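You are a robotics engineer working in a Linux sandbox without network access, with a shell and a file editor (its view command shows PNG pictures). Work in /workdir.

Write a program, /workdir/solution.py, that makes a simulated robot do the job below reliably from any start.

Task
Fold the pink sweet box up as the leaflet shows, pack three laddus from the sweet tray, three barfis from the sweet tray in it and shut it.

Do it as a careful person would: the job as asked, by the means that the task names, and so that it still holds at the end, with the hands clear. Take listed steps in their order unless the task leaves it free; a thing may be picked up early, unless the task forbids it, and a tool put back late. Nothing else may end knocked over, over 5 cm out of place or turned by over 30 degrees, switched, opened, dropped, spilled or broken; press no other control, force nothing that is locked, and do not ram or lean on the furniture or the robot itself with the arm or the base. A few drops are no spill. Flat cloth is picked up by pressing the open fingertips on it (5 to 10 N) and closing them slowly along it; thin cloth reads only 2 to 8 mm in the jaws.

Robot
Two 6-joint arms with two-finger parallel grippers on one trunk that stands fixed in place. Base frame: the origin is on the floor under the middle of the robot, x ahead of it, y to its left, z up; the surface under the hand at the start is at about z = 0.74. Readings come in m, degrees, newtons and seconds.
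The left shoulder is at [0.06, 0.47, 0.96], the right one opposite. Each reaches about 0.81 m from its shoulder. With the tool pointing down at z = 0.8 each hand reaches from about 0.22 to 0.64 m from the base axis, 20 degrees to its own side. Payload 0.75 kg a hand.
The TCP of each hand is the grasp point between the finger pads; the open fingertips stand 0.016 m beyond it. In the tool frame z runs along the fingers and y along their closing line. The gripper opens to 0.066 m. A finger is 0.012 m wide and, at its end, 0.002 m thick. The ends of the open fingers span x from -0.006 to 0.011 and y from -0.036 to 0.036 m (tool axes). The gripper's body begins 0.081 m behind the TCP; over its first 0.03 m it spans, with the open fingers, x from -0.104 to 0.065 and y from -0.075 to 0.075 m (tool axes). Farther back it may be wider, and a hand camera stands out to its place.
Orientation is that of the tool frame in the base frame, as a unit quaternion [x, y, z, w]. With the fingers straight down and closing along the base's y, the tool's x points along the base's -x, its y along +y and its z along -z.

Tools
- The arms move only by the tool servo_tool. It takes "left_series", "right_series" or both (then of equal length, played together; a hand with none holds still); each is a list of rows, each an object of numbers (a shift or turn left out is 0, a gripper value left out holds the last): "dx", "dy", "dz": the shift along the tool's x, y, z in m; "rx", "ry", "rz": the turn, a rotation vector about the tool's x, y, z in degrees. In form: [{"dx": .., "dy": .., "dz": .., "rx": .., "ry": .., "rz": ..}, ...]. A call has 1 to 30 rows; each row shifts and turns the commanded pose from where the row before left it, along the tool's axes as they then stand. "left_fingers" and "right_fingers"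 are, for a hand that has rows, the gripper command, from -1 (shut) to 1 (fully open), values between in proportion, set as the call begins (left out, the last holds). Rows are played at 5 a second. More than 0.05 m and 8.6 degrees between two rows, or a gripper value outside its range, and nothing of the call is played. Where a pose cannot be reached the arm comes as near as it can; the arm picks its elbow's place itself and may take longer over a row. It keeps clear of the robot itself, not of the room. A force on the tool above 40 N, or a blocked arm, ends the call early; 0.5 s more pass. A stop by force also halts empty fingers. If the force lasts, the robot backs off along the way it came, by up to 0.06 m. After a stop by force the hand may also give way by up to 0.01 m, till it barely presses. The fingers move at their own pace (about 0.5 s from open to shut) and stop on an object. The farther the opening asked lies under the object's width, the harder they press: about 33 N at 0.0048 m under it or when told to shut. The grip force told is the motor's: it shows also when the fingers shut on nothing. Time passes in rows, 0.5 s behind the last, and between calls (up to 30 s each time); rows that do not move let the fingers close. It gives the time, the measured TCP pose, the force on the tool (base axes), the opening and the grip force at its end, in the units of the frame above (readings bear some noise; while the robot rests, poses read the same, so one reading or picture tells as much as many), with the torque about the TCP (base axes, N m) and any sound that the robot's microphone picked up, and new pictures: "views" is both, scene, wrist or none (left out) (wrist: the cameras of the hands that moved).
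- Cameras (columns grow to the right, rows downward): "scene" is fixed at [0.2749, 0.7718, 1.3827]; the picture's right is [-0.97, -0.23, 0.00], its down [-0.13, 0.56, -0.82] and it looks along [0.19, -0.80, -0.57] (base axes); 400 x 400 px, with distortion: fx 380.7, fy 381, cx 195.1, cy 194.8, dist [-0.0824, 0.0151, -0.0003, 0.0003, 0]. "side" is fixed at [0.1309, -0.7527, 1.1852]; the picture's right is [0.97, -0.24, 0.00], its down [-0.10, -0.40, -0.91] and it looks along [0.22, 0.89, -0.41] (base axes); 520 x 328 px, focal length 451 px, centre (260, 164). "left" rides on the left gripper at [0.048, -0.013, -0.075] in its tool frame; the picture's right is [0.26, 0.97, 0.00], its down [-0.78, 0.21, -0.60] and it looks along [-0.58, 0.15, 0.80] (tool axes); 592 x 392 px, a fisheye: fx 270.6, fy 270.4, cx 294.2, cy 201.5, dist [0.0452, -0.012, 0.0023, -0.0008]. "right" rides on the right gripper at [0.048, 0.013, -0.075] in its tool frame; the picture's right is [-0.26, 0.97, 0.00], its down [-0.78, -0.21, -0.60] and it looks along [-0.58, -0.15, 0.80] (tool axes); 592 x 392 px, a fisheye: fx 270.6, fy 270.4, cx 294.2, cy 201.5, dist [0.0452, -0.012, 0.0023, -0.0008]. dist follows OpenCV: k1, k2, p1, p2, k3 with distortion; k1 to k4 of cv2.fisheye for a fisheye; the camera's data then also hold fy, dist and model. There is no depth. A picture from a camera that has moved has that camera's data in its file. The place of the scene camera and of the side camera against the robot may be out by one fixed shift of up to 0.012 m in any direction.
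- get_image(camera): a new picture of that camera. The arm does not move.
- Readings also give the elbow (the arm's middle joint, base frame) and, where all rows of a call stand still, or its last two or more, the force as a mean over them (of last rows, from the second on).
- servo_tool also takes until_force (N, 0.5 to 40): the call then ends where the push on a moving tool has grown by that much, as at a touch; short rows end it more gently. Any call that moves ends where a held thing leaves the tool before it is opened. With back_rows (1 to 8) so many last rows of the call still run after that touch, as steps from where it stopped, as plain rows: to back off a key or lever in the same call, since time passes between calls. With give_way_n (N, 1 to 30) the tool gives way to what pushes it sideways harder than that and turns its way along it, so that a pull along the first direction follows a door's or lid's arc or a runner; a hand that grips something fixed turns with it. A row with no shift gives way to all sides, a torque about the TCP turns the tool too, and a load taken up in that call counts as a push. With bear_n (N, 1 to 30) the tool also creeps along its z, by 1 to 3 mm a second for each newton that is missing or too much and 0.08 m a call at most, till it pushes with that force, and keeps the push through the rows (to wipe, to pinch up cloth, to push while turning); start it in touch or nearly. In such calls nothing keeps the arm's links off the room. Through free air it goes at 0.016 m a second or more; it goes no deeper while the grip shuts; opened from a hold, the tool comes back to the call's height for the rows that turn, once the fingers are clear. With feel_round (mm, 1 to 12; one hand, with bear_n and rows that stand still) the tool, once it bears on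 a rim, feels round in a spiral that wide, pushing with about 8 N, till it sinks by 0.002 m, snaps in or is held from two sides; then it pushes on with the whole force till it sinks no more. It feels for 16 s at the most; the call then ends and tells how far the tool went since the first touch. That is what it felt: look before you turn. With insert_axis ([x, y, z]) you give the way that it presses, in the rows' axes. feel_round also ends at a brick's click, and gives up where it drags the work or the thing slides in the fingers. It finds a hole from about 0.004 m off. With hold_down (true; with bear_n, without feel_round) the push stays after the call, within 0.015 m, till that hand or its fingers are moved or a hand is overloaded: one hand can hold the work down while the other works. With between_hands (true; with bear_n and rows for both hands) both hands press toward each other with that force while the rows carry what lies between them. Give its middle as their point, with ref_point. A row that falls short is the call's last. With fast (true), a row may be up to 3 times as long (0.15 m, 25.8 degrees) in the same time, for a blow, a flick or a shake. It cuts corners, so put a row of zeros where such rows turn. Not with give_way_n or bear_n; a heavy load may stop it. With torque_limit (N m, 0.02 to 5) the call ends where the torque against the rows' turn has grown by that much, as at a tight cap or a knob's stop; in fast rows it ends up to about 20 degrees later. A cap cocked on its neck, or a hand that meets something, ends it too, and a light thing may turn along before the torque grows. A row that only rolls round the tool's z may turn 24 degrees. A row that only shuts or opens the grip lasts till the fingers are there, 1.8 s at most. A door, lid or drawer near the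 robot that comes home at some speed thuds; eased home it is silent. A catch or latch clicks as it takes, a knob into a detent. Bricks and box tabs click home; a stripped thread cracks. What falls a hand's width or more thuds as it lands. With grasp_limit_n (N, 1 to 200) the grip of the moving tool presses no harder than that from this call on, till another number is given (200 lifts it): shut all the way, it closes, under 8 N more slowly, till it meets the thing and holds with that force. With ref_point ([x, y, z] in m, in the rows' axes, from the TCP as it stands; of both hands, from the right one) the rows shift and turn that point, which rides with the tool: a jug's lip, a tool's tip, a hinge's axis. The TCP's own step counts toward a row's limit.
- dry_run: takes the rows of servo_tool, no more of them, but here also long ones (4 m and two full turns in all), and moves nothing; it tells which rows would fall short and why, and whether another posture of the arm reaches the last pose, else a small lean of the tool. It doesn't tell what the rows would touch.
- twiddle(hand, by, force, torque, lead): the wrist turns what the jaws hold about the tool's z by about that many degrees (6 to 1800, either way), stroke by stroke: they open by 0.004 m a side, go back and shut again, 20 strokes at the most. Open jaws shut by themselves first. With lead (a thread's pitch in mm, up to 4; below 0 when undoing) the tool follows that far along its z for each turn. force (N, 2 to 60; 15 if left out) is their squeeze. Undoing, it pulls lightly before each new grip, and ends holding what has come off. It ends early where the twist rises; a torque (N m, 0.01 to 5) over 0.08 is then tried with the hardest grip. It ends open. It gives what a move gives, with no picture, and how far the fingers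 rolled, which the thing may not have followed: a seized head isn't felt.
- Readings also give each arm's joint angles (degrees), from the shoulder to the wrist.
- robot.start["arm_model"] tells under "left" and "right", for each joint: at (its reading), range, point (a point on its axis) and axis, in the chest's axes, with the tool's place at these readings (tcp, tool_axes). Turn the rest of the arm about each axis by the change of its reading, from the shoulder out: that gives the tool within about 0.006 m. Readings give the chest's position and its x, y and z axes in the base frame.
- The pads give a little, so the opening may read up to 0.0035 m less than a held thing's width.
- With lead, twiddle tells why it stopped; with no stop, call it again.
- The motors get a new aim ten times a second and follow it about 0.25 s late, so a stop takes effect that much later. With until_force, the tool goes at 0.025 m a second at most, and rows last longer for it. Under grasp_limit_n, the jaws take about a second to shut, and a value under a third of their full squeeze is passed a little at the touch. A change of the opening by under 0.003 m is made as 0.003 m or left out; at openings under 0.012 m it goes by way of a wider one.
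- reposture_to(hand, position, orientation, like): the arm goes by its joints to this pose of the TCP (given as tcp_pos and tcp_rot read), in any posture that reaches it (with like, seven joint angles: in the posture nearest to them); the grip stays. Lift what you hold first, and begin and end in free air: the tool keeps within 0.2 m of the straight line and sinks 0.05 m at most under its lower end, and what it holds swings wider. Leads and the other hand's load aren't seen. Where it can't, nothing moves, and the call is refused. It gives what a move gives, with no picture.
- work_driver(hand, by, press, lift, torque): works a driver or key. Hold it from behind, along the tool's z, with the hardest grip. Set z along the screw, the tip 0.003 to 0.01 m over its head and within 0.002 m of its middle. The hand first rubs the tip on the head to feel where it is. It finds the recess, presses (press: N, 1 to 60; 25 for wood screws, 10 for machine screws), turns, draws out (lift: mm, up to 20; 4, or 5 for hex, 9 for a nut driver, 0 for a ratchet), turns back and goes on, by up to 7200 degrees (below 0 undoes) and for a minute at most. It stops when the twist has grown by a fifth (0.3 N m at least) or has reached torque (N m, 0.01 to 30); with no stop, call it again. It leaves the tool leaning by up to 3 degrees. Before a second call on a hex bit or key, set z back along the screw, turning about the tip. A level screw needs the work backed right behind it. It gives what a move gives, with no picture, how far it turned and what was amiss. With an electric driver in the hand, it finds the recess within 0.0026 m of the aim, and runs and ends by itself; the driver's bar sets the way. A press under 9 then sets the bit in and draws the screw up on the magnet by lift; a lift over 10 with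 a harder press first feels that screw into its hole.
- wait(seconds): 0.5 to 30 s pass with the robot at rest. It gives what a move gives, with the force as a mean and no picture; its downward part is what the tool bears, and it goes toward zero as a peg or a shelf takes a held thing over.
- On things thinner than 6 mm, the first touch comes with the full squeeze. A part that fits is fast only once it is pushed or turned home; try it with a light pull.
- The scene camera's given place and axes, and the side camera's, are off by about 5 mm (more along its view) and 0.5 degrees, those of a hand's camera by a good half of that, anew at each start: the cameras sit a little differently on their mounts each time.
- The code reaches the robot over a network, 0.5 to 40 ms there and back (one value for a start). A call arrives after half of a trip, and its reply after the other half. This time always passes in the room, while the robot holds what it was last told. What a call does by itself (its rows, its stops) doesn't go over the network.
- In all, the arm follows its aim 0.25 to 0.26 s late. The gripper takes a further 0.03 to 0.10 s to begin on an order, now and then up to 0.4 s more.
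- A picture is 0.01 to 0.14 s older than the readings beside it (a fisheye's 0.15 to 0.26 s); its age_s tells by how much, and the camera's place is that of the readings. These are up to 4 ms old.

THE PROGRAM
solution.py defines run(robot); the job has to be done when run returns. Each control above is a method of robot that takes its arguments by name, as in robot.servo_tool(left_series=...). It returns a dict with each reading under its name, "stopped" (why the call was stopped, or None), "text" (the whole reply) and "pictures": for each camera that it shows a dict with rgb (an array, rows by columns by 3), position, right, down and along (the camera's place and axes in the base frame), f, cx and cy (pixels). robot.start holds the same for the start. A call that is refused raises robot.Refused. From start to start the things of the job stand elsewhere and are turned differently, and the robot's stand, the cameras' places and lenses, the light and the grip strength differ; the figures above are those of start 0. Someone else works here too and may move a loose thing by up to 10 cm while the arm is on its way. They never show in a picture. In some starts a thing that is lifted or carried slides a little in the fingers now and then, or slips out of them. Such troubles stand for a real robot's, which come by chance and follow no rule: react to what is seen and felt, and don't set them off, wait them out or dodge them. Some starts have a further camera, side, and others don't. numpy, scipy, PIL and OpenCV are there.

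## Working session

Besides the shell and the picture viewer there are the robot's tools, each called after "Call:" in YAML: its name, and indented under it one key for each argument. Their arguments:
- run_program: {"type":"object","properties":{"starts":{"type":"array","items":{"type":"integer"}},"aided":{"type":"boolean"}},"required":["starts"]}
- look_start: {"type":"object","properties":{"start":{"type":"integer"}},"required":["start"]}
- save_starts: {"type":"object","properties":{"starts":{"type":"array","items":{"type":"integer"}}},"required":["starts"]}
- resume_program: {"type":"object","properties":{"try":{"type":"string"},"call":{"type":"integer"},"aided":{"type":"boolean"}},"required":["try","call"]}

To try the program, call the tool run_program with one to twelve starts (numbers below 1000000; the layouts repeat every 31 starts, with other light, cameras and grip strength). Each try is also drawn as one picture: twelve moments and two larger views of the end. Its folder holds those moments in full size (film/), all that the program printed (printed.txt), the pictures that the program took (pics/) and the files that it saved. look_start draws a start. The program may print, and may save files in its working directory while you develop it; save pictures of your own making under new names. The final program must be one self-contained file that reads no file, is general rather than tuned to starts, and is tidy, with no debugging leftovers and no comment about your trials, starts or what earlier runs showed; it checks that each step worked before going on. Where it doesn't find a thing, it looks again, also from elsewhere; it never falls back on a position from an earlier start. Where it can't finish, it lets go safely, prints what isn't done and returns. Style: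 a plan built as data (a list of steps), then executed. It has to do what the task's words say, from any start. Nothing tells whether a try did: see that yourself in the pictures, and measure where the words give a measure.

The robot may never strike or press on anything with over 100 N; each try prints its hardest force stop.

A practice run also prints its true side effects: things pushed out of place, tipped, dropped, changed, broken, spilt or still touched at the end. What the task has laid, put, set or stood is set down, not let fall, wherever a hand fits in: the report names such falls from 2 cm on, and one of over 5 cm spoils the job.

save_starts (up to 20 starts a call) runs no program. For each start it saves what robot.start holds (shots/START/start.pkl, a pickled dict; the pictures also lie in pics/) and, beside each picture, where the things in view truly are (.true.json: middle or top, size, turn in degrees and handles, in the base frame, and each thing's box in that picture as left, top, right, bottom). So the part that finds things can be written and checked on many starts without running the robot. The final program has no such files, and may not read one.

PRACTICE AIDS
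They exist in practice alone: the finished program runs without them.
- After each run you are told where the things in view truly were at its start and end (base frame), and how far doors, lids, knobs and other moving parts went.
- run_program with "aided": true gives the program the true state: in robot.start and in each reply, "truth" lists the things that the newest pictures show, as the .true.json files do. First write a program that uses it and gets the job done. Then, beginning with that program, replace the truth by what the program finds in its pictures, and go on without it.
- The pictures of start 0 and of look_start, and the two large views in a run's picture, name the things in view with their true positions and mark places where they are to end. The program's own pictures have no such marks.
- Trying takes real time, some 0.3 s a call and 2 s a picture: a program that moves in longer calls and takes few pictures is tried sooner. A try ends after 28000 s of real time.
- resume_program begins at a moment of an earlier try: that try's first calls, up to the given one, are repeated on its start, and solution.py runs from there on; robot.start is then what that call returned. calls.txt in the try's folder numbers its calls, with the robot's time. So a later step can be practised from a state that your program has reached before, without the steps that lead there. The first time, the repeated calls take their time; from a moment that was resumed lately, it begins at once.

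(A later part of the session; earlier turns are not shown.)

```bash
cd /workdir; cat src/a_geometry.py src/b_arm.py src/e_motion.py
```

```text
"""Folds the pink sweet box, packs three laddus and three barfis in it and shuts it.

Lengths are in metres and angles in degrees, but joint angles are in radians and places on the
blank in millimetres. The box's frame lies on the table under the middle of its base, with X to
the right and Y toward the lid. Poses are 4 x 4 matrices.
"""
import re
from collections import namedtuple
from itertools import product

import cv2
import numpy as np
from scipy.optimize import least_squares
from scipy.spatial import cKDTree
from scipy.spatial.transform import Rotation

MM = 0.001
X, Y, UP = np.eye(3)
NO_PUSH = np.zeros(3)
TABLE = 0.74


class Trouble(Exception):
    """A step cannot go on as planned."""


# ------------------------------------------------------------------------------------- geometry

def sin(degrees):
    return np.sin(np.radians(degrees))


def cos(degrees):
    return np.cos(np.radians(degrees))


def mm(*values):
    return np.array(values, float) * MM


def length(vectors):
    return np.linalg.norm(vectors, axis=-1)


def unit(vectors):
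    vectors = np.asarray(vectors, float)
    return vectors / (length(vectors)[..., None] + 1e-12)


def ramp(value, low, high):
    return np.clip((value - low) / (high - low), 0, 1)


def wrap(degrees, period=360):
    return (degrees + period / 2) % period - period / 2


def rotation(vector):
    """The rotation matrix of a rotation vector in degrees."""
    return cv2.Rodrigues(np.radians(vector, dtype=float))[0]


def frame(axes=np.eye(3), origin=(0, 0, 0)):
    pose = np.eye(4)
    pose[:3, :3], pose[:3, 3] = axes, origin
    return pose


def inverse(pose):
    return frame(pose[:3, :3].T, -pose[:3, :3].T @ pose[:3, 3])


def put(pose, points):
    return np.asarray(points, float) @ pose[:3, :3].T + pose[:3, 3]


def at(axes, place, point):
    """The pose with these axes that has its own `point` at `place`."""
    return frame(axes, place - axes @ point)


def shifted(pose, shift):
    return frame(origin=shift) @ pose


def about(centre, axis, degrees):
    return at(rotation(axis * degrees), centre, centre)


def on_table(x, y, yaw):
    return frame(rotation(UP * yaw), (x, y, TABLE))


def yaw_of(pose):
    return np.degrees(np.arctan2(pose[1, 0], pose[0, 0]))


def gap(start, end):
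    """The shift and the rotation vector that lead from one pose to another."""
    turn = cv2.Rodrigues(end[:3, :3] @ start[:3, :3].T)[0].ravel()
    return np.r_[end[:3, 3] - start[:3, 3], np.degrees(turn)]


def is_near(pose, other, distance, degrees):
    step = gap(pose, other)
    return length(step[:3]) <= distance and length(step[3:]) <= degrees


def line(start, end, step, turn_step, point=np.zeros(3)):
    """Poses after `start` up to `end`, on which `point` goes straight."""
    first, last, turn = put(start, point), put(end, point), gap(start, end)[3:]
    count = max(1, int(np.ceil(max(length(last - first) / step, length(turn) / turn_step))))
    return [at(rotation(turn * part) @ start[:3, :3], first + (last - first) * part, point)
            for part in np.arange(1, count + 1) / count]


def tool_axes(z, x):
    z = unit(z)
    x = unit(x - z * (z @ x))
    return np.c_[x, np.cross(z, x), z]


def leaning(spin, lean_x=0, lean_y=0):
    """Axes of a hand whose x runs at `spin` from X and which leans so far toward X and Y."""
    slope = np.tan(np.radians([lean_x, lean_y]))
    return tool_axes(-np.r_[slope, 1], np.array([cos(spin), sin(spin), 0]))


def grid(*spans, step):
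    """Points that fill a block; each span is (low, high)."""
    ticks = [np.linspace(low, high, int((high - low) / step) + 2) for low, high in spans]
    return np.array(list(product(*ticks)))
# -------------------------------------------------------------------------------------- the arms

SHOULDER = {'left': np.array([0.06, 0.47, 0.96]), 'right': np.array([0.06, -0.47, 0.96])}
JOINT_AXES = (UP, Y, Y, UP, Y, UP)
LINKS = np.array([[0, 0, 0], [0.0595, 0, 0.3], [0, 0, 0.2], [0, 0, 0.1], [0, 0, 0.105],
                  [0, 0, 0.095]])
UPPER_ARM, FOREARM, HAND = np.hypot(0.0595, 0.3), 0.3, 0.2
ELBOW_SET = np.arctan2(0.0595, 0.3)
JOINT_LOW = np.radians([-170, -102, 26, -167, 15, -167])
JOINT_HIGH = np.radians([170, 68, 175, 167, 116, 167])
DEAD_BAND = np.radians([0.05, 0.72, 0.40, 0.18, 0.2, 0.18])
STIFFNESS = np.array([68, 350, 380, 60, 90, 10.0])
SAG_PER_TORQUE = np.radians([0, 0.17, 0.08, 0.65, 0.8, 0])
LINK_MASSES = np.array([0, 0.8, 0.35, 0.4, 0.1, 0.7])
WIDE_OPEN = 0.066

# What the hands keep clear of: the robot's platform and the leaflet that leans at the far side.
PLATFORM_EDGE, PLATFORM_TOP = 0.18, 0.835
LEAFLET_FOOT, LEAFLET_LEAN = 0.625, 20
HAND_BODY = np.r_[grid((-0.045, 0.03), (-0.075, 0.075), (-0.12, -0.081), step=0.02),
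                  grid((-0.125, -0.045), (-0.025, 0.025), (-0.15, -0.087), step=0.02),
                  grid((0.03, 0.065), (-0.03, 0.03), (-0.11, -0.07), step=0.02),
                  grid((-0.035, 0.035), (-0.04, 0.04), (-0.22, -0.12), step=0.03),
                  grid((-0.015, 0.015), (-0.02, 0.02), (-0.08, -0.01), step=0.03)]


def chain(arm, joints):
    """The tool's pose, and each joint's axis and place."""
    axes, place, joint_axes, places = np.eye(3), SHOULDER[arm], [], []
    for axis, link, angle in zip(JOINT_AXES, LINKS, np.degrees(joints)):
        joint_axes.append(axes @ axis)
        places.append(place)
        axes = axes @ rotation(axis * angle)
        place = place + axes @ link
    return frame(axes, place), np.array(joint_axes), np.array(places)


def tool_pose(arm, joints):
    return chain(arm, joints)[0]


def joints_for(arm, pose):
    wrist = pose[:3, 3] - HAND * pose[:3, 2] - SHOULDER[arm]
    waist = np.arctan2(wrist[1], wrist[0])
    bend = np.arccos(np.clip((wrist @ wrist - UPPER_ARM ** 2 - FOREARM ** 2)
                             / (2 * UPPER_ARM * FOREARM), -1, 1))
    shoulder = (np.arctan2(length(wrist[:2]), wrist[2]) - ELBOW_SET
                - np.arctan2(FOREARM * np.sin(bend), UPPER_ARM + FOREARM * np.cos(bend)))
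    elbow = bend + ELBOW_SET
    forearm = rotation(UP * np.degrees(waist)) @ rotation(Y * np.degrees(shoulder + elbow))
    rest = forearm.T @ pose[:3, :3]
    return np.array([waist, shoulder, elbow, np.arctan2(rest[1, 2], rest[0, 2]),
                     np.arccos(np.clip(rest[2, 2], -1, 1)), np.arctan2(rest[2, 1], -rest[2, 0])])


def sag(arm, joints):
    """How far the joints give under the arm's own weight."""
    pose, axes, places = chain(arm, joints)
    middles = np.r_[(places[:-1] + places[1:]) / 2, [put(pose, [-0.01, 0, -0.11])]]
    weights = np.outer(LINK_MASSES, -9.81 * UP)
    torques = [np.cross(middles[j:] - places[j], weights[j:]).sum(0) @ axes[j] for j in range(6)]
    return SAG_PER_TORQUE * torques


def joint_path(arm, start, end):
    """Tool poses, a row apart, on the straight way between two postures."""
    count = 1
    while True:
        poses = [tool_pose(arm, joints) for joints in np.linspace(start, end, count + 1)]
        steps = np.array([gap(*pair) for pair in zip(poses, poses[1:])])
        excess = max(length(steps[:, :3]).max() / 0.035, length(steps[:, 3:]).max() / 7.5,
                     np.degrees(np.abs(end - start).max()) / count / 12)
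        if excess <= 1:
            return poses[1:]
        count = int(np.ceil(count * excess))


def room(arm, poses):
    """What a path leaves to spare at joints and obstacles: the least of degrees and millimetres."""
    joints = np.array([joints_for(arm, pose) for pose in poses])
    jump = np.abs(np.diff(joints, axis=0)).max(initial=0)
    x, _, z = np.concatenate([put(pose, HAND_BODY) for pose in poses]).T
    platform = np.maximum(x - PLATFORM_EDGE, z - PLATFORM_TOP).min()
    leaflet = ((LEAFLET_FOOT - x) * cos(LEAFLET_LEAN) + (z - TABLE) * sin(LEAFLET_LEAN)).min()
    spare = min((joints - JOINT_LOW).min(), (JOINT_HIGH - joints).min(), np.pi / 2 - jump)
    return min(np.degrees(spare), min(platform, leaflet) / MM - 12)


def arms_apart(left_pose, right_pose):
    """The least distance between the two hands and forearms."""
    clouds = []
    for arm, pose in (('left', left_pose), ('right', right_pose)):
        places = chain(arm, joints_for(arm, pose))[2]
        forearm = np.linspace(places[2], places[4], 12)[:, None] + 0.035 * np.r_[np.eye(3), -np.eye(3)]
        clouds.append(np.r_[put(pose, HAND_BODY), forearm.reshape(-1, 3)])
    return cKDTree(clouds[0]).query(clouds[1])[0].min()


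def tip(finger=0, opening=0.0):
    """The end of the finger on the tool's -y or +y side, or the middle between both (0)."""
    return np.array([0.0035, finger * opening / 2, 0.014])


def low_corner(axes, finger=0, opening=0.0):
    """The point of a fingertip that meets a level surface first."""
    return tip(finger, opening) + X * np.clip(-30 * axes[2, 0], -1, 1) * 0.004


def finger_thickness(height):
    return 0.003 + 0.39 * height


def finger_surface(finger, opening):
    height = np.arange(0, 0.075, 0.002)
    edges = (-0.0015 - 0.40 * height, 0.0035 - 0.06 * height, 0.0085 + 0.28 * height)
    faces = (0 * height, finger_thickness(height))
    return np.concatenate([np.c_[x, finger * (opening / 2 + y), 0.014 - height]
                           for x, y in product(edges, faces)])
# ---------------------------------------------------------------------------------------- moving

ROWS_PER_CALL = 30
DOWN = leaning(180)
Move = namedtuple('Move', 'path opening push', defaults=(None, None))


def as_rows(commands):
    steps = [gap(np.eye(4), inverse(start) @ end) for start, end in zip(commands, commands[1:])]
    return [dict(zip(('dx', 'dy', 'dz', 'rx', 'ry', 'rz'), map(float, step))) for step in steps]


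class Hand:
    """One arm. The poses and forces that it takes and gives are in the box's frame."""

    def __init__(self, job, name):
        self.job, self.name, self.sign = job, name, SIGN[name]
        self.offsets, self.mount = np.zeros(6), np.eye(4)
        self.point, self.bias = tip(), np.zeros(6)
        self.settle()

    def settle(self):
        """Aims at where the arm is now, with no push."""
        read = joints_for(self.name, self.read_pose())
        self.command = tool_pose(self.name, read - sag(self.name, read))
        self.aim, self.lead, self.give, self.push = read + self.offsets, np.zeros(6), np.zeros(6), NO_PUSH

    def renew(self, command):
        """Tells the robot a commanded pose outright, since a stop makes it drop those of both arms."""
        self.job.call(
            'reposture_to', hand=self.name, position=command[:3, 3].tolist(), like=list(self.reading('joint angles')),
            orientation=Rotation.from_matrix(command[:3, :3]).as_quat().tolist())

    def reading(self, name):
        return self.job.reply[f'{self.name}_{name}']

    def read_pose(self):
        return frame(Rotation.from_quat(self.reading('tcp_rot')).as_matrix(), self.reading('tcp_pos'))

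    def joints(self):
        return joints_for(self.name, self.read_pose()) + self.offsets

    def pose(self):
        return self.job.local(tool_pose(self.name, self.joints()))

    def goal(self):
        return self.job.local(tool_pose(self.name, self.aim))

    def miss(self):
        return put(self.pose(), self.point) - put(self.goal(), self.point)

    def at(self, axes, place):
        return at(axes, place, self.point)

    def told_mount(self):
        return inverse(self.read_pose()) @ camera_pose(self.job.reply['pictures'][self.name])

    def view(self):
        tool = tool_pose(self.name, self.joints())
        fingers = [put(tool, finger_surface(finger, self.reading('opening'))) for finger in (-1, 1)]
        return View(self.job.reply['pictures'][self.name], tool @ self.told_mount() @ self.mount, fingers)

    def pushes(self, move):
        """The force for each pose of a move; a single force is built up along the way."""
        last = self.push @ self.job.box[:3, :3]
        push = last if move.push is None else np.asarray(move.push, float)
        return push if push.ndim == 2 else np.linspace(last, push, len(move.path) + 1)[1:]

    def commands(self, path, pushes):
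        """Poses that lead the soft joints by what their sag, their friction and the push take up."""
        commands = [self.command]
        for pose, push in zip(path, pushes):
            pose, self.push = self.job.box @ pose, self.job.box[:3, :3] @ push
            joints = joints_for(self.name, pose)
            _, axes, places = chain(self.name, joints)
            give = (np.cross(put(pose, self.point) - places, self.push) * axes).sum(1) / STIFFNESS
            self.lead = np.clip(self.lead + 8 * (joints - self.aim) + 3 * (give - self.give),
                                -DEAD_BAND, DEAD_BAND)
            self.aim, self.give = joints, give
            asked = joints - self.offsets + self.lead + self.bias + give - sag(self.name, joints)
            commands += line(commands[-1], tool_pose(self.name, asked), 0.045, 8.2)
        self.command = commands[-1]
        return commands

    def straight(self, poses, step=0.01):
        path = [self.goal()]
        for pose in poses:
            path += line(path[-1], pose, step, 6, self.point)
        return path[1:]

    def by_joints(self, pose):
        end = joints_for(self.name, self.job.box @ pose)
        return [self.job.local(step) for step in joint_path(self.name, self.aim, end)]

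    def move(self, path, opening=None, push=None, **options):
        self.job.play({self: Move(path, opening, push)}, **options)

    def through(self, poses, step=0.01, **options):
        self.move(self.straight(poses, step), **options)

    def swing(self, pose, **options):
        self.move(self.by_joints(pose), free=True, **options)

    def stay(self, rows, **options):
        self.move([self.goal()] * rows, **options)

    def rise(self, height):
        if length(self.push) > 8:
            self.stay(2, push=NO_PUSH)
        self.through([shifted(self.goal(), UP * height)], 0.02, push=NO_PUSH)

    def let_go(self, opening, back):
        """Opens the fingers and draws them back along their length."""
        self.stay(2, opening=opening, push=NO_PUSH)
        self.through([self.goal() @ frame(origin=-UP * back)], 0.02)

    def grip(self, least, most, rows=3, **options):
        self.stay(rows, opening=0, **options)
        self.check_hold(least, most)

    def check_hold(self, least, most=WIDE_OPEN):
        if not least <= self.reading('opening') <= most:
            raise Trouble(f'the {self.name} hand does not hold what it should')


class Job:
    """The robot, and what is known of the things on the table."""

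    def __init__(self, robot):
        self.robot, self.reply = robot, robot.start
        self.box, self.angles = on_table(0, 0, 0), dict(FLAT)
        self.tray = self.tray_home = None
        self.packed, self.sightings, self.sounds, self.in_step = [], [], '', False
        self.hands = {name: Hand(self, name) for name in SIGN}
        self.left, self.right = self.hands.values()

    def local(self, pose):
        return inverse(self.box) @ pose

    def panel(self, name, **angles):
        return BOX.frames({**self.angles, **angles})[name]

    def call(self, control, **arguments):
        self.reply = getattr(self.robot, control)(**arguments)
        self.sounds += str(self.reply.get('heard') or '')

    def wait(self, seconds):
        self.call('wait', seconds=seconds)

    def play(self, moves, free=False, look=False, holding=False, **options):
        """Plays the moves of one or both hands together.

        free: they end in free air, so that what they miss by can be made up for from now on.
        look: the hands come to rest and take pictures. holding: a lost hold is trouble.
        """
        if not self.in_step:
            for hand in self.hands.values():
                hand.settle()
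                hand.renew(hand.command)
            self.in_step = True
        series = {hand: hand.commands(move.path, hand.pushes(move)) for hand, move in moves.items()}
        count, done = max(map(len, series.values())) - 1 + (2 if look else 0), 0
        for hand, move in moves.items():
            series[hand] += [hand.command] * (count + 1 - len(series[hand]))
            if move.opening is not None:
                options[f'{hand.name}_fingers'] = float(np.clip(2 * move.opening / WIDE_OPEN - 1, -1, 1))
        self.in_step = False
        while done < count:
            last = min(done + ROWS_PER_CALL, count)
            self.call(
                'servo_tool', **{f'{hand.name}_series': as_rows(poses[done:last + 1]) for hand, poses in series.items()},
                **options, **({'views': 'wrist'} if look and last == count else {}))
            stopped = self.reply['stopped']
            if any('out of reach' in name for name in self.reply):
                raise Trouble('a pose is out of reach')
            if stopped:
                row = re.search(r'row (\d+).*held thing', stopped)
                if holding or not row:
                    raise Trouble(stopped)
                last = done + int(row[1])
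                for hand in self.hands.values():
                    hand.renew(series[hand][last] if hand in series else hand.command)
                if last == count and look:
                    last -= 1
            done = last
        self.in_step = True
        for hand in moves if free else ():
            hand.bias = np.clip(hand.bias + 0.5 * (hand.aim - hand.joints()), -0.03, 0.03)
```

```bash
cd /workdir; cat src/c_shapes.py src/d_vision.py
```

```text
# ------------------------------------------------------------------------------------ the things

class Panel:
    """A convex sheet that turns about a crease of its parent; given as it lies in the blank."""

    def __init__(self, parent, pivot, axis, corners):
        corners = np.array(corners, np.float32)
        if cv2.contourArea(corners, oriented=True) < 0:
            corners = corners[::-1]
        self.parent, self.pivot, self.axis = parent, mm(*pivot, 0), np.r_[axis, 0.0]
        self.corners = np.c_[corners * MM, np.zeros(len(corners))]
        self.sides = np.roll(self.corners, -1, axis=0) - self.corners
        self.normals = np.cross(unit(self.sides), UP)
        self.rim = self.rim_points(0.02)[0]

    def rim_points(self, step, phase=0.0):
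        """Points round the rim and the side that each lies on."""
        counts = np.maximum(length(self.sides) // step, 1).astype(int)
        side = np.repeat(np.arange(len(counts)), counts)
        part = np.concatenate([(np.arange(count) + phase) / count for count in counts])
        return self.corners[side] + part[:, None] * self.sides[side], side

    def outside(self, points):
        """How far these points lie outside the rim (below 0: inside)."""
        return (points @ self.normals.T - (self.corners * self.normals).sum(1)).max(-1)


class Shape:
    """Hinged panels of one colour, the first of which lies level at `height` over the table."""

    def __init__(self, colour, height, thickness, panels):
        self.colour, self.height, self.thickness, self.panels = colour, height, thickness, panels
        rows = []
        for index, panel in enumerate(panels.values()):
            points, side = panel.rim_points(0.005, 0.5)
            rows.append((np.full(len(side), index), points, panel.normals[side]))
        self.edge_panel, self.edge_points, self.edge_normals = map(np.concatenate, zip(*rows))

    def frames(self, angles):
        frames = {}
        for name, panel in self.panels.items():
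            if panel.parent is None:
                frames[name] = frame(origin=UP * self.height)
            else:
                frames[name] = frames[panel.parent] @ about(panel.pivot, panel.axis, angles[name])
        return frames

    def rims(self, angles):
        frames = self.frames(angles)
        return [put(frames[name], panel.rim) for name, panel in self.panels.items()]

    def points(self, pose, angles):
        return put(pose, np.concatenate(self.rims(angles)))

    def crease(self, name, angles):
        """A point on a panel's crease and the axis about which the panel folds."""
        panel = self.panels[name]
        parent = self.frames(angles)[panel.parent]
        return put(parent, panel.pivot), parent[:3, :3] @ panel.axis

    def depths(self, frames, eye, targets, margin):
        """How far behind each target its line of sight meets each panel (inf: not at all)."""
        depths = []
        for name, panel in self.panels.items():
            into = inverse(frames[name])
            start = put(into, eye)
            rays = put(into, targets) - start
            part = -start[2] / (rays[:, 2] + 1e-12)
            met = (part > 0) & (panel.outside(start + part[:, None] * rays) < margin)
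            depths.append(np.where(met, (part - 1) * length(rays), np.inf))
        return np.array(depths)


CARD = 0.0028
SIGN = {'left': -1, 'right': 1}
OTHER = {'left': 'right', 'right': 'left'}


def box_panels():
    def strip(half_width, start, end):
        return [(-half_width, start), (half_width, start), (half_width, end), (-half_width, end)]

    panels = {
        'base': Panel(None, (0, 0), (1, 0), strip(91.5, -69, 69)),
        'front': Panel('base', (0, -69), (-1, 0), strip(91.5, -114, -69)),
        'top': Panel('front', (0, -114), (-1, 0), strip(88, -120.8, -114)),
        'inner': Panel('top', (0, -120.8), (-1, 0), strip(88, -165, -120.8)),
        'back': Panel('base', (0, 69), (1, 0), strip(91.5, 69, 114)),
        'lid': Panel('back', (0, 114), (1, 0), strip(86.8, 114, 242)),
        'tuck': Panel('lid', (0, 242), (1, 0), [(-82, 242), (82, 242), (72, 281), (-72, 281)]),
    }
    wall = [(91.5, -65.7), (136.5, -65.7), (136.5, 65.7), (91.5, 65.7)]
    front_ear = [(94.5, -65.7), (94.5, -126), (126, -126), (135, -109), (135, -65.7)]
    back_ear = [(94.5, 65.7), (94.5, 117), (126, 117), (135, 99), (135, 65.7)]
    wing = [(86.8, 119), (104, 127), (117, 143), (125, 162), (125, 222), (86.8, 238)]
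    for side, sign in SIGN.items():
        mirror = np.array([sign, 1])
        panels[f'{side} side'] = Panel('base', (sign * 91.5, 0), (0, -sign), wall * mirror)
        panels[f'{side} front ear'] = Panel(f'{side} side', (0, -65.7), (-1, 0), front_ear * mirror)
        panels[f'{side} back ear'] = Panel(f'{side} side', (0, 65.7), (1, 0), back_ear * mirror)
        panels[f'{side} wing'] = Panel('lid', (sign * 86.8, 0), (0, -sign), wing * mirror)
    return panels


def rounded_rectangle(half_width, half_length, radius):
    return [((half_width - radius) * np.sign(cos(middle)) + radius * cos(angle),
             (half_length - radius) * np.sign(sin(middle)) + radius * sin(angle))
            for middle in (45, 135, 225, 315) for angle in np.linspace(middle - 45, middle + 45, 4)]


BOX = Shape('card', CARD / 2, CARD, box_panels())
FLAT = {name: 0.0 for name in BOX.panels}
BLANK_MIDDLE = mm(0, 58, 0)
INSIDE = mm(80, 54)

TRAY = Shape('tray', 0.013, 0.002,
             {'rim': Panel(None, (0, 0), (1, 0), rounded_rectangle(85, 125, 18))})
TRAY_FLOOR = 0.004

# A sweet: its height, how high the fingertips take it, and points whose hull is its outline.
Kind = namedtuple('Kind', 'height grip hull')
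KINDS = {
    'laddu': Kind(0.033, 0.0095, unit(grid((-1, 1), (-1, 1), (-1, 1), step=0.45)) * mm(17.5, 17.5, 16.5)
                  + mm(0, 0, 16.5)),
    'barfi': Kind(0.020, 0.0045, grid((-0.018, 0.018), (-0.018, 0.018), (0, 0.02), step=1)),
}
Sweet = namedtuple('Sweet', 'kind pose')
# ---------------------------------------------------------------------------------------- seeing

WORK_AREA = grid((0.14, 0.62), (-0.46, 0.52), (0, 0), step=0.005)[::2]
Edges = namedtuple('Edges', 'panel point pixel normal outline')
Fit = namedtuple('Fit', 'pose angles cameras information matched support')


def sample(image, pixels):
    pixels = pixels.astype(np.float32)
    return cv2.remap(image, pixels[..., 0], pixels[..., 1], cv2.INTER_LINEAR)


def camera_pose(picture):
    left, _, right = np.linalg.svd(np.c_[picture['right'], picture['down'], picture['along']])
    return frame(left @ right, picture['position'])


class View:
    """A picture, the pose of its camera, and what each pixel seems to show."""

    def __init__(self, picture, pose, fingers=()):
        self.lens, self.pose, self.fingers = picture, pose, fingers
        free = np.ones(picture['rgb'].shape[:2], np.float32)
        for finger in fingers:
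            cv2.fillConvexPoly(free, cv2.convexHull(np.int32(self.pixels(finger))), 0)
        colours = cv2.GaussianBlur(picture['rgb'].astype(np.float32), (0, 0), 0.8)
        self.logs = np.log(colours + 12)
        red, green, blue = np.moveaxis(self.logs, -1, 0)
        pink, warm, light = red + blue - 2 * green, red - blue, colours.sum(-1)
        wood = (warm > 0.3) & (np.abs(pink) < 0.14) & (light > 90)
        wood_warm, wood_light = 0.58, 250
        if wood.sum() > 500:
            wood &= warm > np.percentile(warm[wood], 92) - 0.22
            wood_warm, wood_light = np.median(warm[wood]), np.median(light[wood])
        card = free * ramp(pink, 0.12, 0.2) * ramp(light, 55, 85)
        sweet = free * ramp(-pink, 0.22, 0.32) * ramp(light, 70, 110)
        laddu = sweet * ramp(warm - wood_warm, 0, 0.15)
        other = free * (1 - card) * (1 - sweet)
        table = other * ramp(warm - wood_warm, -0.28, -0.16) * ramp(light, 50, 80)
        pale = (other - table) * ramp(light / wood_light, 1.2, 1.5)
        background = table + cv2.morphologyEx(pale, cv2.MORPH_OPEN, np.ones((9, 9)))
        known = card + sweet + table + pale
        self.shows = {'card': card, 'tray': pale + sweet, 'laddu': laddu, 'barfi': sweet - laddu}
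        self.around = {'card': background, 'tray': table + card,
                       'laddu': known - laddu, 'barfi': known - sweet + laddu}
        self.near = {colour: cv2.dilate(self.shows[colour], np.ones((7, 7)))
                     for colour in ('card', 'tray')}
        self.votes = {colour: (self.shows[colour] - self.around[colour])[::2, ::2].copy()
                      for colour in self.shows}
        # The floor and the leaflet are pale too: only what stands out counts for the tray.
        self.votes['tray'] -= np.maximum(cv2.blur(self.votes['tray'], (61, 61)), 0)

    def pixels(self, points, camera=None):
        x, y, z = put(inverse(self.pose if camera is None else camera), points).T
        lens, k = self.lens, self.lens.get('dist')
        if lens.get('model') == 'fisheye':
            radius = np.hypot(x, y) + 1e-12
            angle = np.arctan2(radius, z)
            gain = angle / radius * np.polyval([*k[::-1], 1], np.minimum(angle, 1.5) ** 2)
            u, v = x * gain, y * gain
        else:
            u, v = x / np.maximum(z, 0.01), y / np.maximum(z, 0.01)
            if k is not None:
                gain = np.polyval([k[4], k[1], k[0], 1], np.minimum(u * u + v * v, 1))
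                u, v = u * gain, v * gain
        return np.c_[lens['f'] * u + lens['cx'], lens.get('fy', lens['f']) * v + lens['cy']]

    def cover(self, colour, outlines):
        """Pixels of this colour, less those of the background, inside these outlines."""
        votes = self.votes[colour]
        mask = np.zeros(votes.shape, np.uint8)
        for outline in outlines:
            cv2.fillPoly(mask, [np.int32(outline * 8)], 1, shift=4)
        return 4 * cv2.mean(votes, mask)[0] * cv2.countNonZero(mask)

    def cover_shape(self, colour, pose, rims):
        pixels = self.pixels(put(pose, np.concatenate(rims)))
        return self.cover(colour, np.split(pixels, np.cumsum([len(rim) for rim in rims])[:-1]))

    def outline(self, sweet):
        pixels = self.pixels(put(sweet.pose, KINDS[sweet.kind].hull))
        return cv2.convexHull(pixels.astype(np.float32))

    def places(self, colour, height):
        """The places of the work area, at this height over the table, that show this colour."""
        points = WORK_AREA + UP * (TABLE + height)
        return points[sample(self.shows[colour], self.pixels(points)[None])[0] > 0.5]

    def edges(self, shape, pose, angles, camera):
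        """The points where a panel should stand out from what lies behind it."""
        frames = {name: pose @ part for name, part in shape.frames(angles).items()}
        stack, eye = np.array(list(frames.values()))[shape.edge_panel], camera[:3, 3]
        axes, face = stack[:, :3, :3], stack[:, :3, 2]
        points = np.einsum('nij,nj->ni', axes, shape.edge_points) + stack[:, :3, 3]
        outward = np.einsum('nij,nj->ni', axes, shape.edge_normals)
        along = np.cross(face, outward)
        across = unit(np.cross(points - eye, along))
        across *= np.sign((across * outward).sum(1))[:, None]
        skin = np.sign((across * face).sum(1))[:, None] * shape.thickness / 2
        points = points + face * skin

        def nearest(offset, margin=0.0):
            depths = shape.depths(frames, eye, points + across * offset, margin)
            depths[shape.edge_panel, np.arange(len(points))] = np.inf
            return depths.min(0)

        behind = np.minimum(nearest(0.002), nearest(0.005))
        pixel = self.pixels(points, camera)
        normal = unit(self.pixels(points + along * MM, camera) - pixel)[:, ::-1] * [1, -1]
        normal *= np.sign((normal * (self.pixels(points + across * MM, camera) - pixel)).sum(1))[:, None]
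        framed = ((pixel > 3) & (pixel < np.array(self.logs.shape[1::-1]) - 4)).all(1)
        keep = framed & (behind > 0.006) & (nearest(0, 0.0015) > -0.004)
        return Edges(shape.edge_panel[keep], (shape.edge_points + UP * skin)[keep], pixel[keep],
                     normal[keep], np.isinf(behind[keep]))

    def match(self, colour, edges, reach):
        """For each edge point: how far off the picture's edge is, how clear, and if it is in sight."""
        if not len(edges.pixel):
            return np.zeros((3, 0))
        offsets = np.arange(-reach, reach + 1.0)

        def profile(image, shift):
            return sample(image, edges.pixel[:, None] + edges.normal[:, None] * (offsets + shift)[:, None])

        before, change, after = (length(profile(self.logs, shift + 1) - profile(self.logs, shift - 1))
                                 for shift in (-1, 0, 1))
        near, around = self.near[colour], self.around[colour]
        beyond = np.where(edges.outline[:, None], profile(around, 3), profile(near, 6))
        clear = (profile(near, -5) * (1 - profile(around, -3)) * beyond * ramp(change, 0.04, 0.3)
                 * (change >= before) * (change > after))
        best = np.arange(len(clear)), (clear * np.exp(-0.7 * (offsets / reach) ** 2)).argmax(1)
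        peak = (after - before) / (2 * (2 * change - before - after) + 1e-6)
        sight = np.minimum(profile(near + around, -6), profile(near + around, 6))[:, reach]
        return offsets[best[1]] + np.clip(peak[best], -1, 1), clear[best], sight > 0.5


def climb(score, start, steps, rounds):
    """Pattern search for the greatest score; returns it and its place."""
    best, steps = np.array(start, float), np.diag(steps)
    value = score(best)
    for _ in range(rounds):
        while True:
            trials = best + np.r_[steps, -steps]
            values = [score(trial) for trial in trials]
            if max(values) <= value:
                break
            best, value = trials[np.argmax(values)], max(values)
        steps = steps / 2
    return value, best


def fit_area(views, shape, angles, guesses, stride):
    """The poses, each near a guess, in which the shape best covers its colour; the best first."""
    rims = shape.rims(angles)
    middle = np.concatenate(rims).mean(0) * [1, 1, 0]

    def pose(place):
        return on_table(*place) @ frame(origin=-middle)

    def score(place):
        return sum(view.cover_shape(shape.colour, pose(place), rims) for view in views)

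    results = [climb(score, (*put(guess, middle)[:2], yaw_of(guess)), (stride, stride, 400 * stride), 4)
               for guess in guesses]
    poses = []
    for _, place in sorted(results, key=lambda result: -result[0]):
        if not any(is_near(pose(place), other, 0.02, 12) for other in poses):
            poses.append(pose(place))
    return poses


def search_box(views, angles):
    """The likeliest poses of the box in the whole work area."""
    places = np.concatenate([view.places('card', 0.01) for view in views])
    if len(places) < 40:
        return []
    middle = BOX.points(np.eye(4), angles).mean(0) * [1, 1, 0]
    guesses = [on_table(*np.median(places, axis=0)[:2], yaw) @ frame(origin=-middle)
               for yaw in range(0, 360, 30)]
    return fit_area(views, BOX, angles, guesses, 0.02)[:3]


def likeness(views, shape, pose, angles):
    """How well the pictures show the shape like this, by its area and by its edges."""
    total = 0
    for view in views:
        _, clear, sight = view.match(shape.colour, view.edges(shape, pose, angles, view.pose), 3)
        total += view.cover_shape(shape.colour, pose, shape.rims(angles)) + 30 * (clear - 0.45)[sight].sum()
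    return total


def fit_edges(views, shape, pose, angles, spreads, reaches, pose_spread=(0.01, 4),
              camera_spread=(0.001, 0.25)):
    """Lays the shape's edges on those in the pictures; the spreads tell how far each part may give."""
    scale = np.r_[np.repeat(pose_spread, (2, 1)), list(spreads.values()),
                  np.tile(np.repeat(camera_spread, 3), len(views))]

    def state(x):
        place, turns, errors = np.split(x * scale, [3, 3 + len(spreads)])
        return (shifted(pose @ frame(rotation(UP * place[2])), (*place[:2], 0)),
                {**angles, **{name: angles[name] + turn for name, turn in zip(spreads, turns)}},
                [frame(rotation(error[3:]) @ view.pose[:3, :3], view.pose[:3, 3] + error[:3])
                 for view, error in zip(views, errors.reshape(-1, 6))])

    def across(x, all_edges):
        moved, turned, cameras = state(x)
        frames, out = moved @ np.array(list(shape.frames(turned).values())), []
        for view, camera, edges in zip(views, cameras, all_edges):
            stack = frames[edges.panel]
            points = np.einsum('nij,nj->ni', stack[:, :3, :3], edges.point) + stack[:, :3, 3]
            out.append((view.pixels(points, camera) * edges.normal).sum(1))
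        return np.concatenate(out)

    x, prior = np.zeros(len(scale)), np.eye(len(scale))
    for reach in reaches:
        moved, turned, cameras = state(x)
        all_edges = [view.edges(shape, moved, turned, camera) for view, camera in zip(views, cameras)]
        offset, clear, sight = np.concatenate(
            [view.match(shape.colour, edges, reach) for view, edges in zip(views, all_edges)], axis=1)
        outline = np.concatenate([edges.outline for edges in all_edges])
        here = across(x, all_edges)
        slopes = np.array([across(x + 0.01 * step, all_edges) - here for step in prior]).T / 0.01
        change = np.zeros(len(x))
        for _ in range(4):
            miss = offset - slopes @ change
            weight = clear * np.where(outline, 0.4, 0.1) / (1 + (miss / max(reach / 4, 1)) ** 2)
            information = slopes.T @ (slopes * weight[:, None]) + prior
            change = np.linalg.solve(information, slopes.T @ (weight * offset) - x)
        x = x + change
    matched = (clear > 0.3) & (np.abs(miss) < 2.5) & (sight > 0)
    return Fit(*state(x), information / np.outer(scale, scale), matched.sum(),
               matched[outline].sum() / max(sight[outline].sum(), 1))


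def loose_creases(angles):
    return {name: 2 for name, angle in angles.items() if angle}


def fit_box(views, pose, angles, doubts):
    """The box near `pose`. Each doubt gives (least, most) for creases that open and shut together."""
    angles, doubtful = dict(angles), [name for doubt in doubts for name in doubt]
    spreads = {**loose_creases(angles), **dict.fromkeys(doubtful, 12)}
    pose = fit_area(views, BOX, angles, [pose], 0.008)[0]
    for _ in range(2 if doubts else 1):
        if doubts:
            pose = fit_edges(views, BOX, pose, angles, spreads, (10, 6, 4)).pose
        for doubt in doubts:
            least, most = np.array(list(doubt.values()), float).T
            trials = [{**angles, **dict(zip(doubt, values))}
                      for values in np.linspace(least, most, int((most - least).max() / 5) + 1)]
            angles = max([angles, *trials], key=lambda trial: likeness(views, BOX, pose, trial))
        fit = fit_edges(views, BOX, pose, angles, spreads, (10, 6, 4, 3))
        pose = fit.pose
        angles.update({name: fit.angles[name] for name in doubtful})
    return fit._replace(angles=angles)


def fit_camera(view, guess):
    """Where the camera truly is, as the flat blank near `guess` tells."""
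    pose = fit_area([view], BOX, FLAT, [guess], 0.016)[0]
    return fit_edges([view], BOX, pose, FLAT, {}, (24, 16, 10, 6, 4, 3), (1e-5, 1e-3), (0.02, 4))


def is_good(fit):
    return fit.matched >= 20 and fit.support >= 0.55


def fit_tray(view, guess):
    """The tray near `guess`, or round the sweets on it, or wherever it is; None if it is not seen."""
    sweets = np.r_[view.places('laddu', 0.02), view.places('barfi', 0.02)]
    middles = [sweets.mean(0)[:2]] if len(sweets) else []
    middles += list(product((0.35, 0.47), (-0.3, -0.18, -0.06)))
    everywhere = [on_table(*middle, yaw) for middle in middles for yaw in (0, 60, 120)]
    for guesses in ([] if guess is None else [[guess]]) + [everywhere[:3], everywhere]:
        pose = fit_area([view], TRAY, {}, guesses, 0.016)[0]
        fit = fit_edges([view], TRAY, pose, {}, {}, (14, 8, 5, 3))
        if is_good(fit):
            return fit.pose
    return None


def fit_sweet(view, kind, place):
    """The sweet of this kind near `place`, and the share of its outline that its colour fills."""
    def sweet(x):
        return Sweet(kind, shifted(on_table(*x), UP * TRAY_FLOOR))

    def score(x):
        return view.cover(kind, [view.outline(sweet(x))])

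    turns, turn_step = ((0, 30, 60), 16) if kind == 'barfi' else ((0,), 0)
    value, best = max((climb(score, (*place[:2], yaw), (0.006, 0.006, turn_step), 5) for yaw in turns),
                      key=lambda result: result[0])
    return sweet(best), value / max(cv2.contourArea(view.outline(sweet(best))), 1)


def find_sweets(view, kind):
    places, found = view.places(kind, TRAY_FLOOR + KINDS[kind].height / 2), []
    while len(places) >= 12:
        crowd = cKDTree(places).query_ball_point(places, 0.016, return_length=True)
        if crowd.max() < 12:
            break
        start = places[crowd.argmax()]
        sweet, share = fit_sweet(view, kind, start)
        if share > 0.35 and all(length(gap(sweet.pose, other.pose)[:2]) > 0.025 for other in found):
            found.append(sweet)
        places = places[length(places - start) > 0.026]
    return found
```

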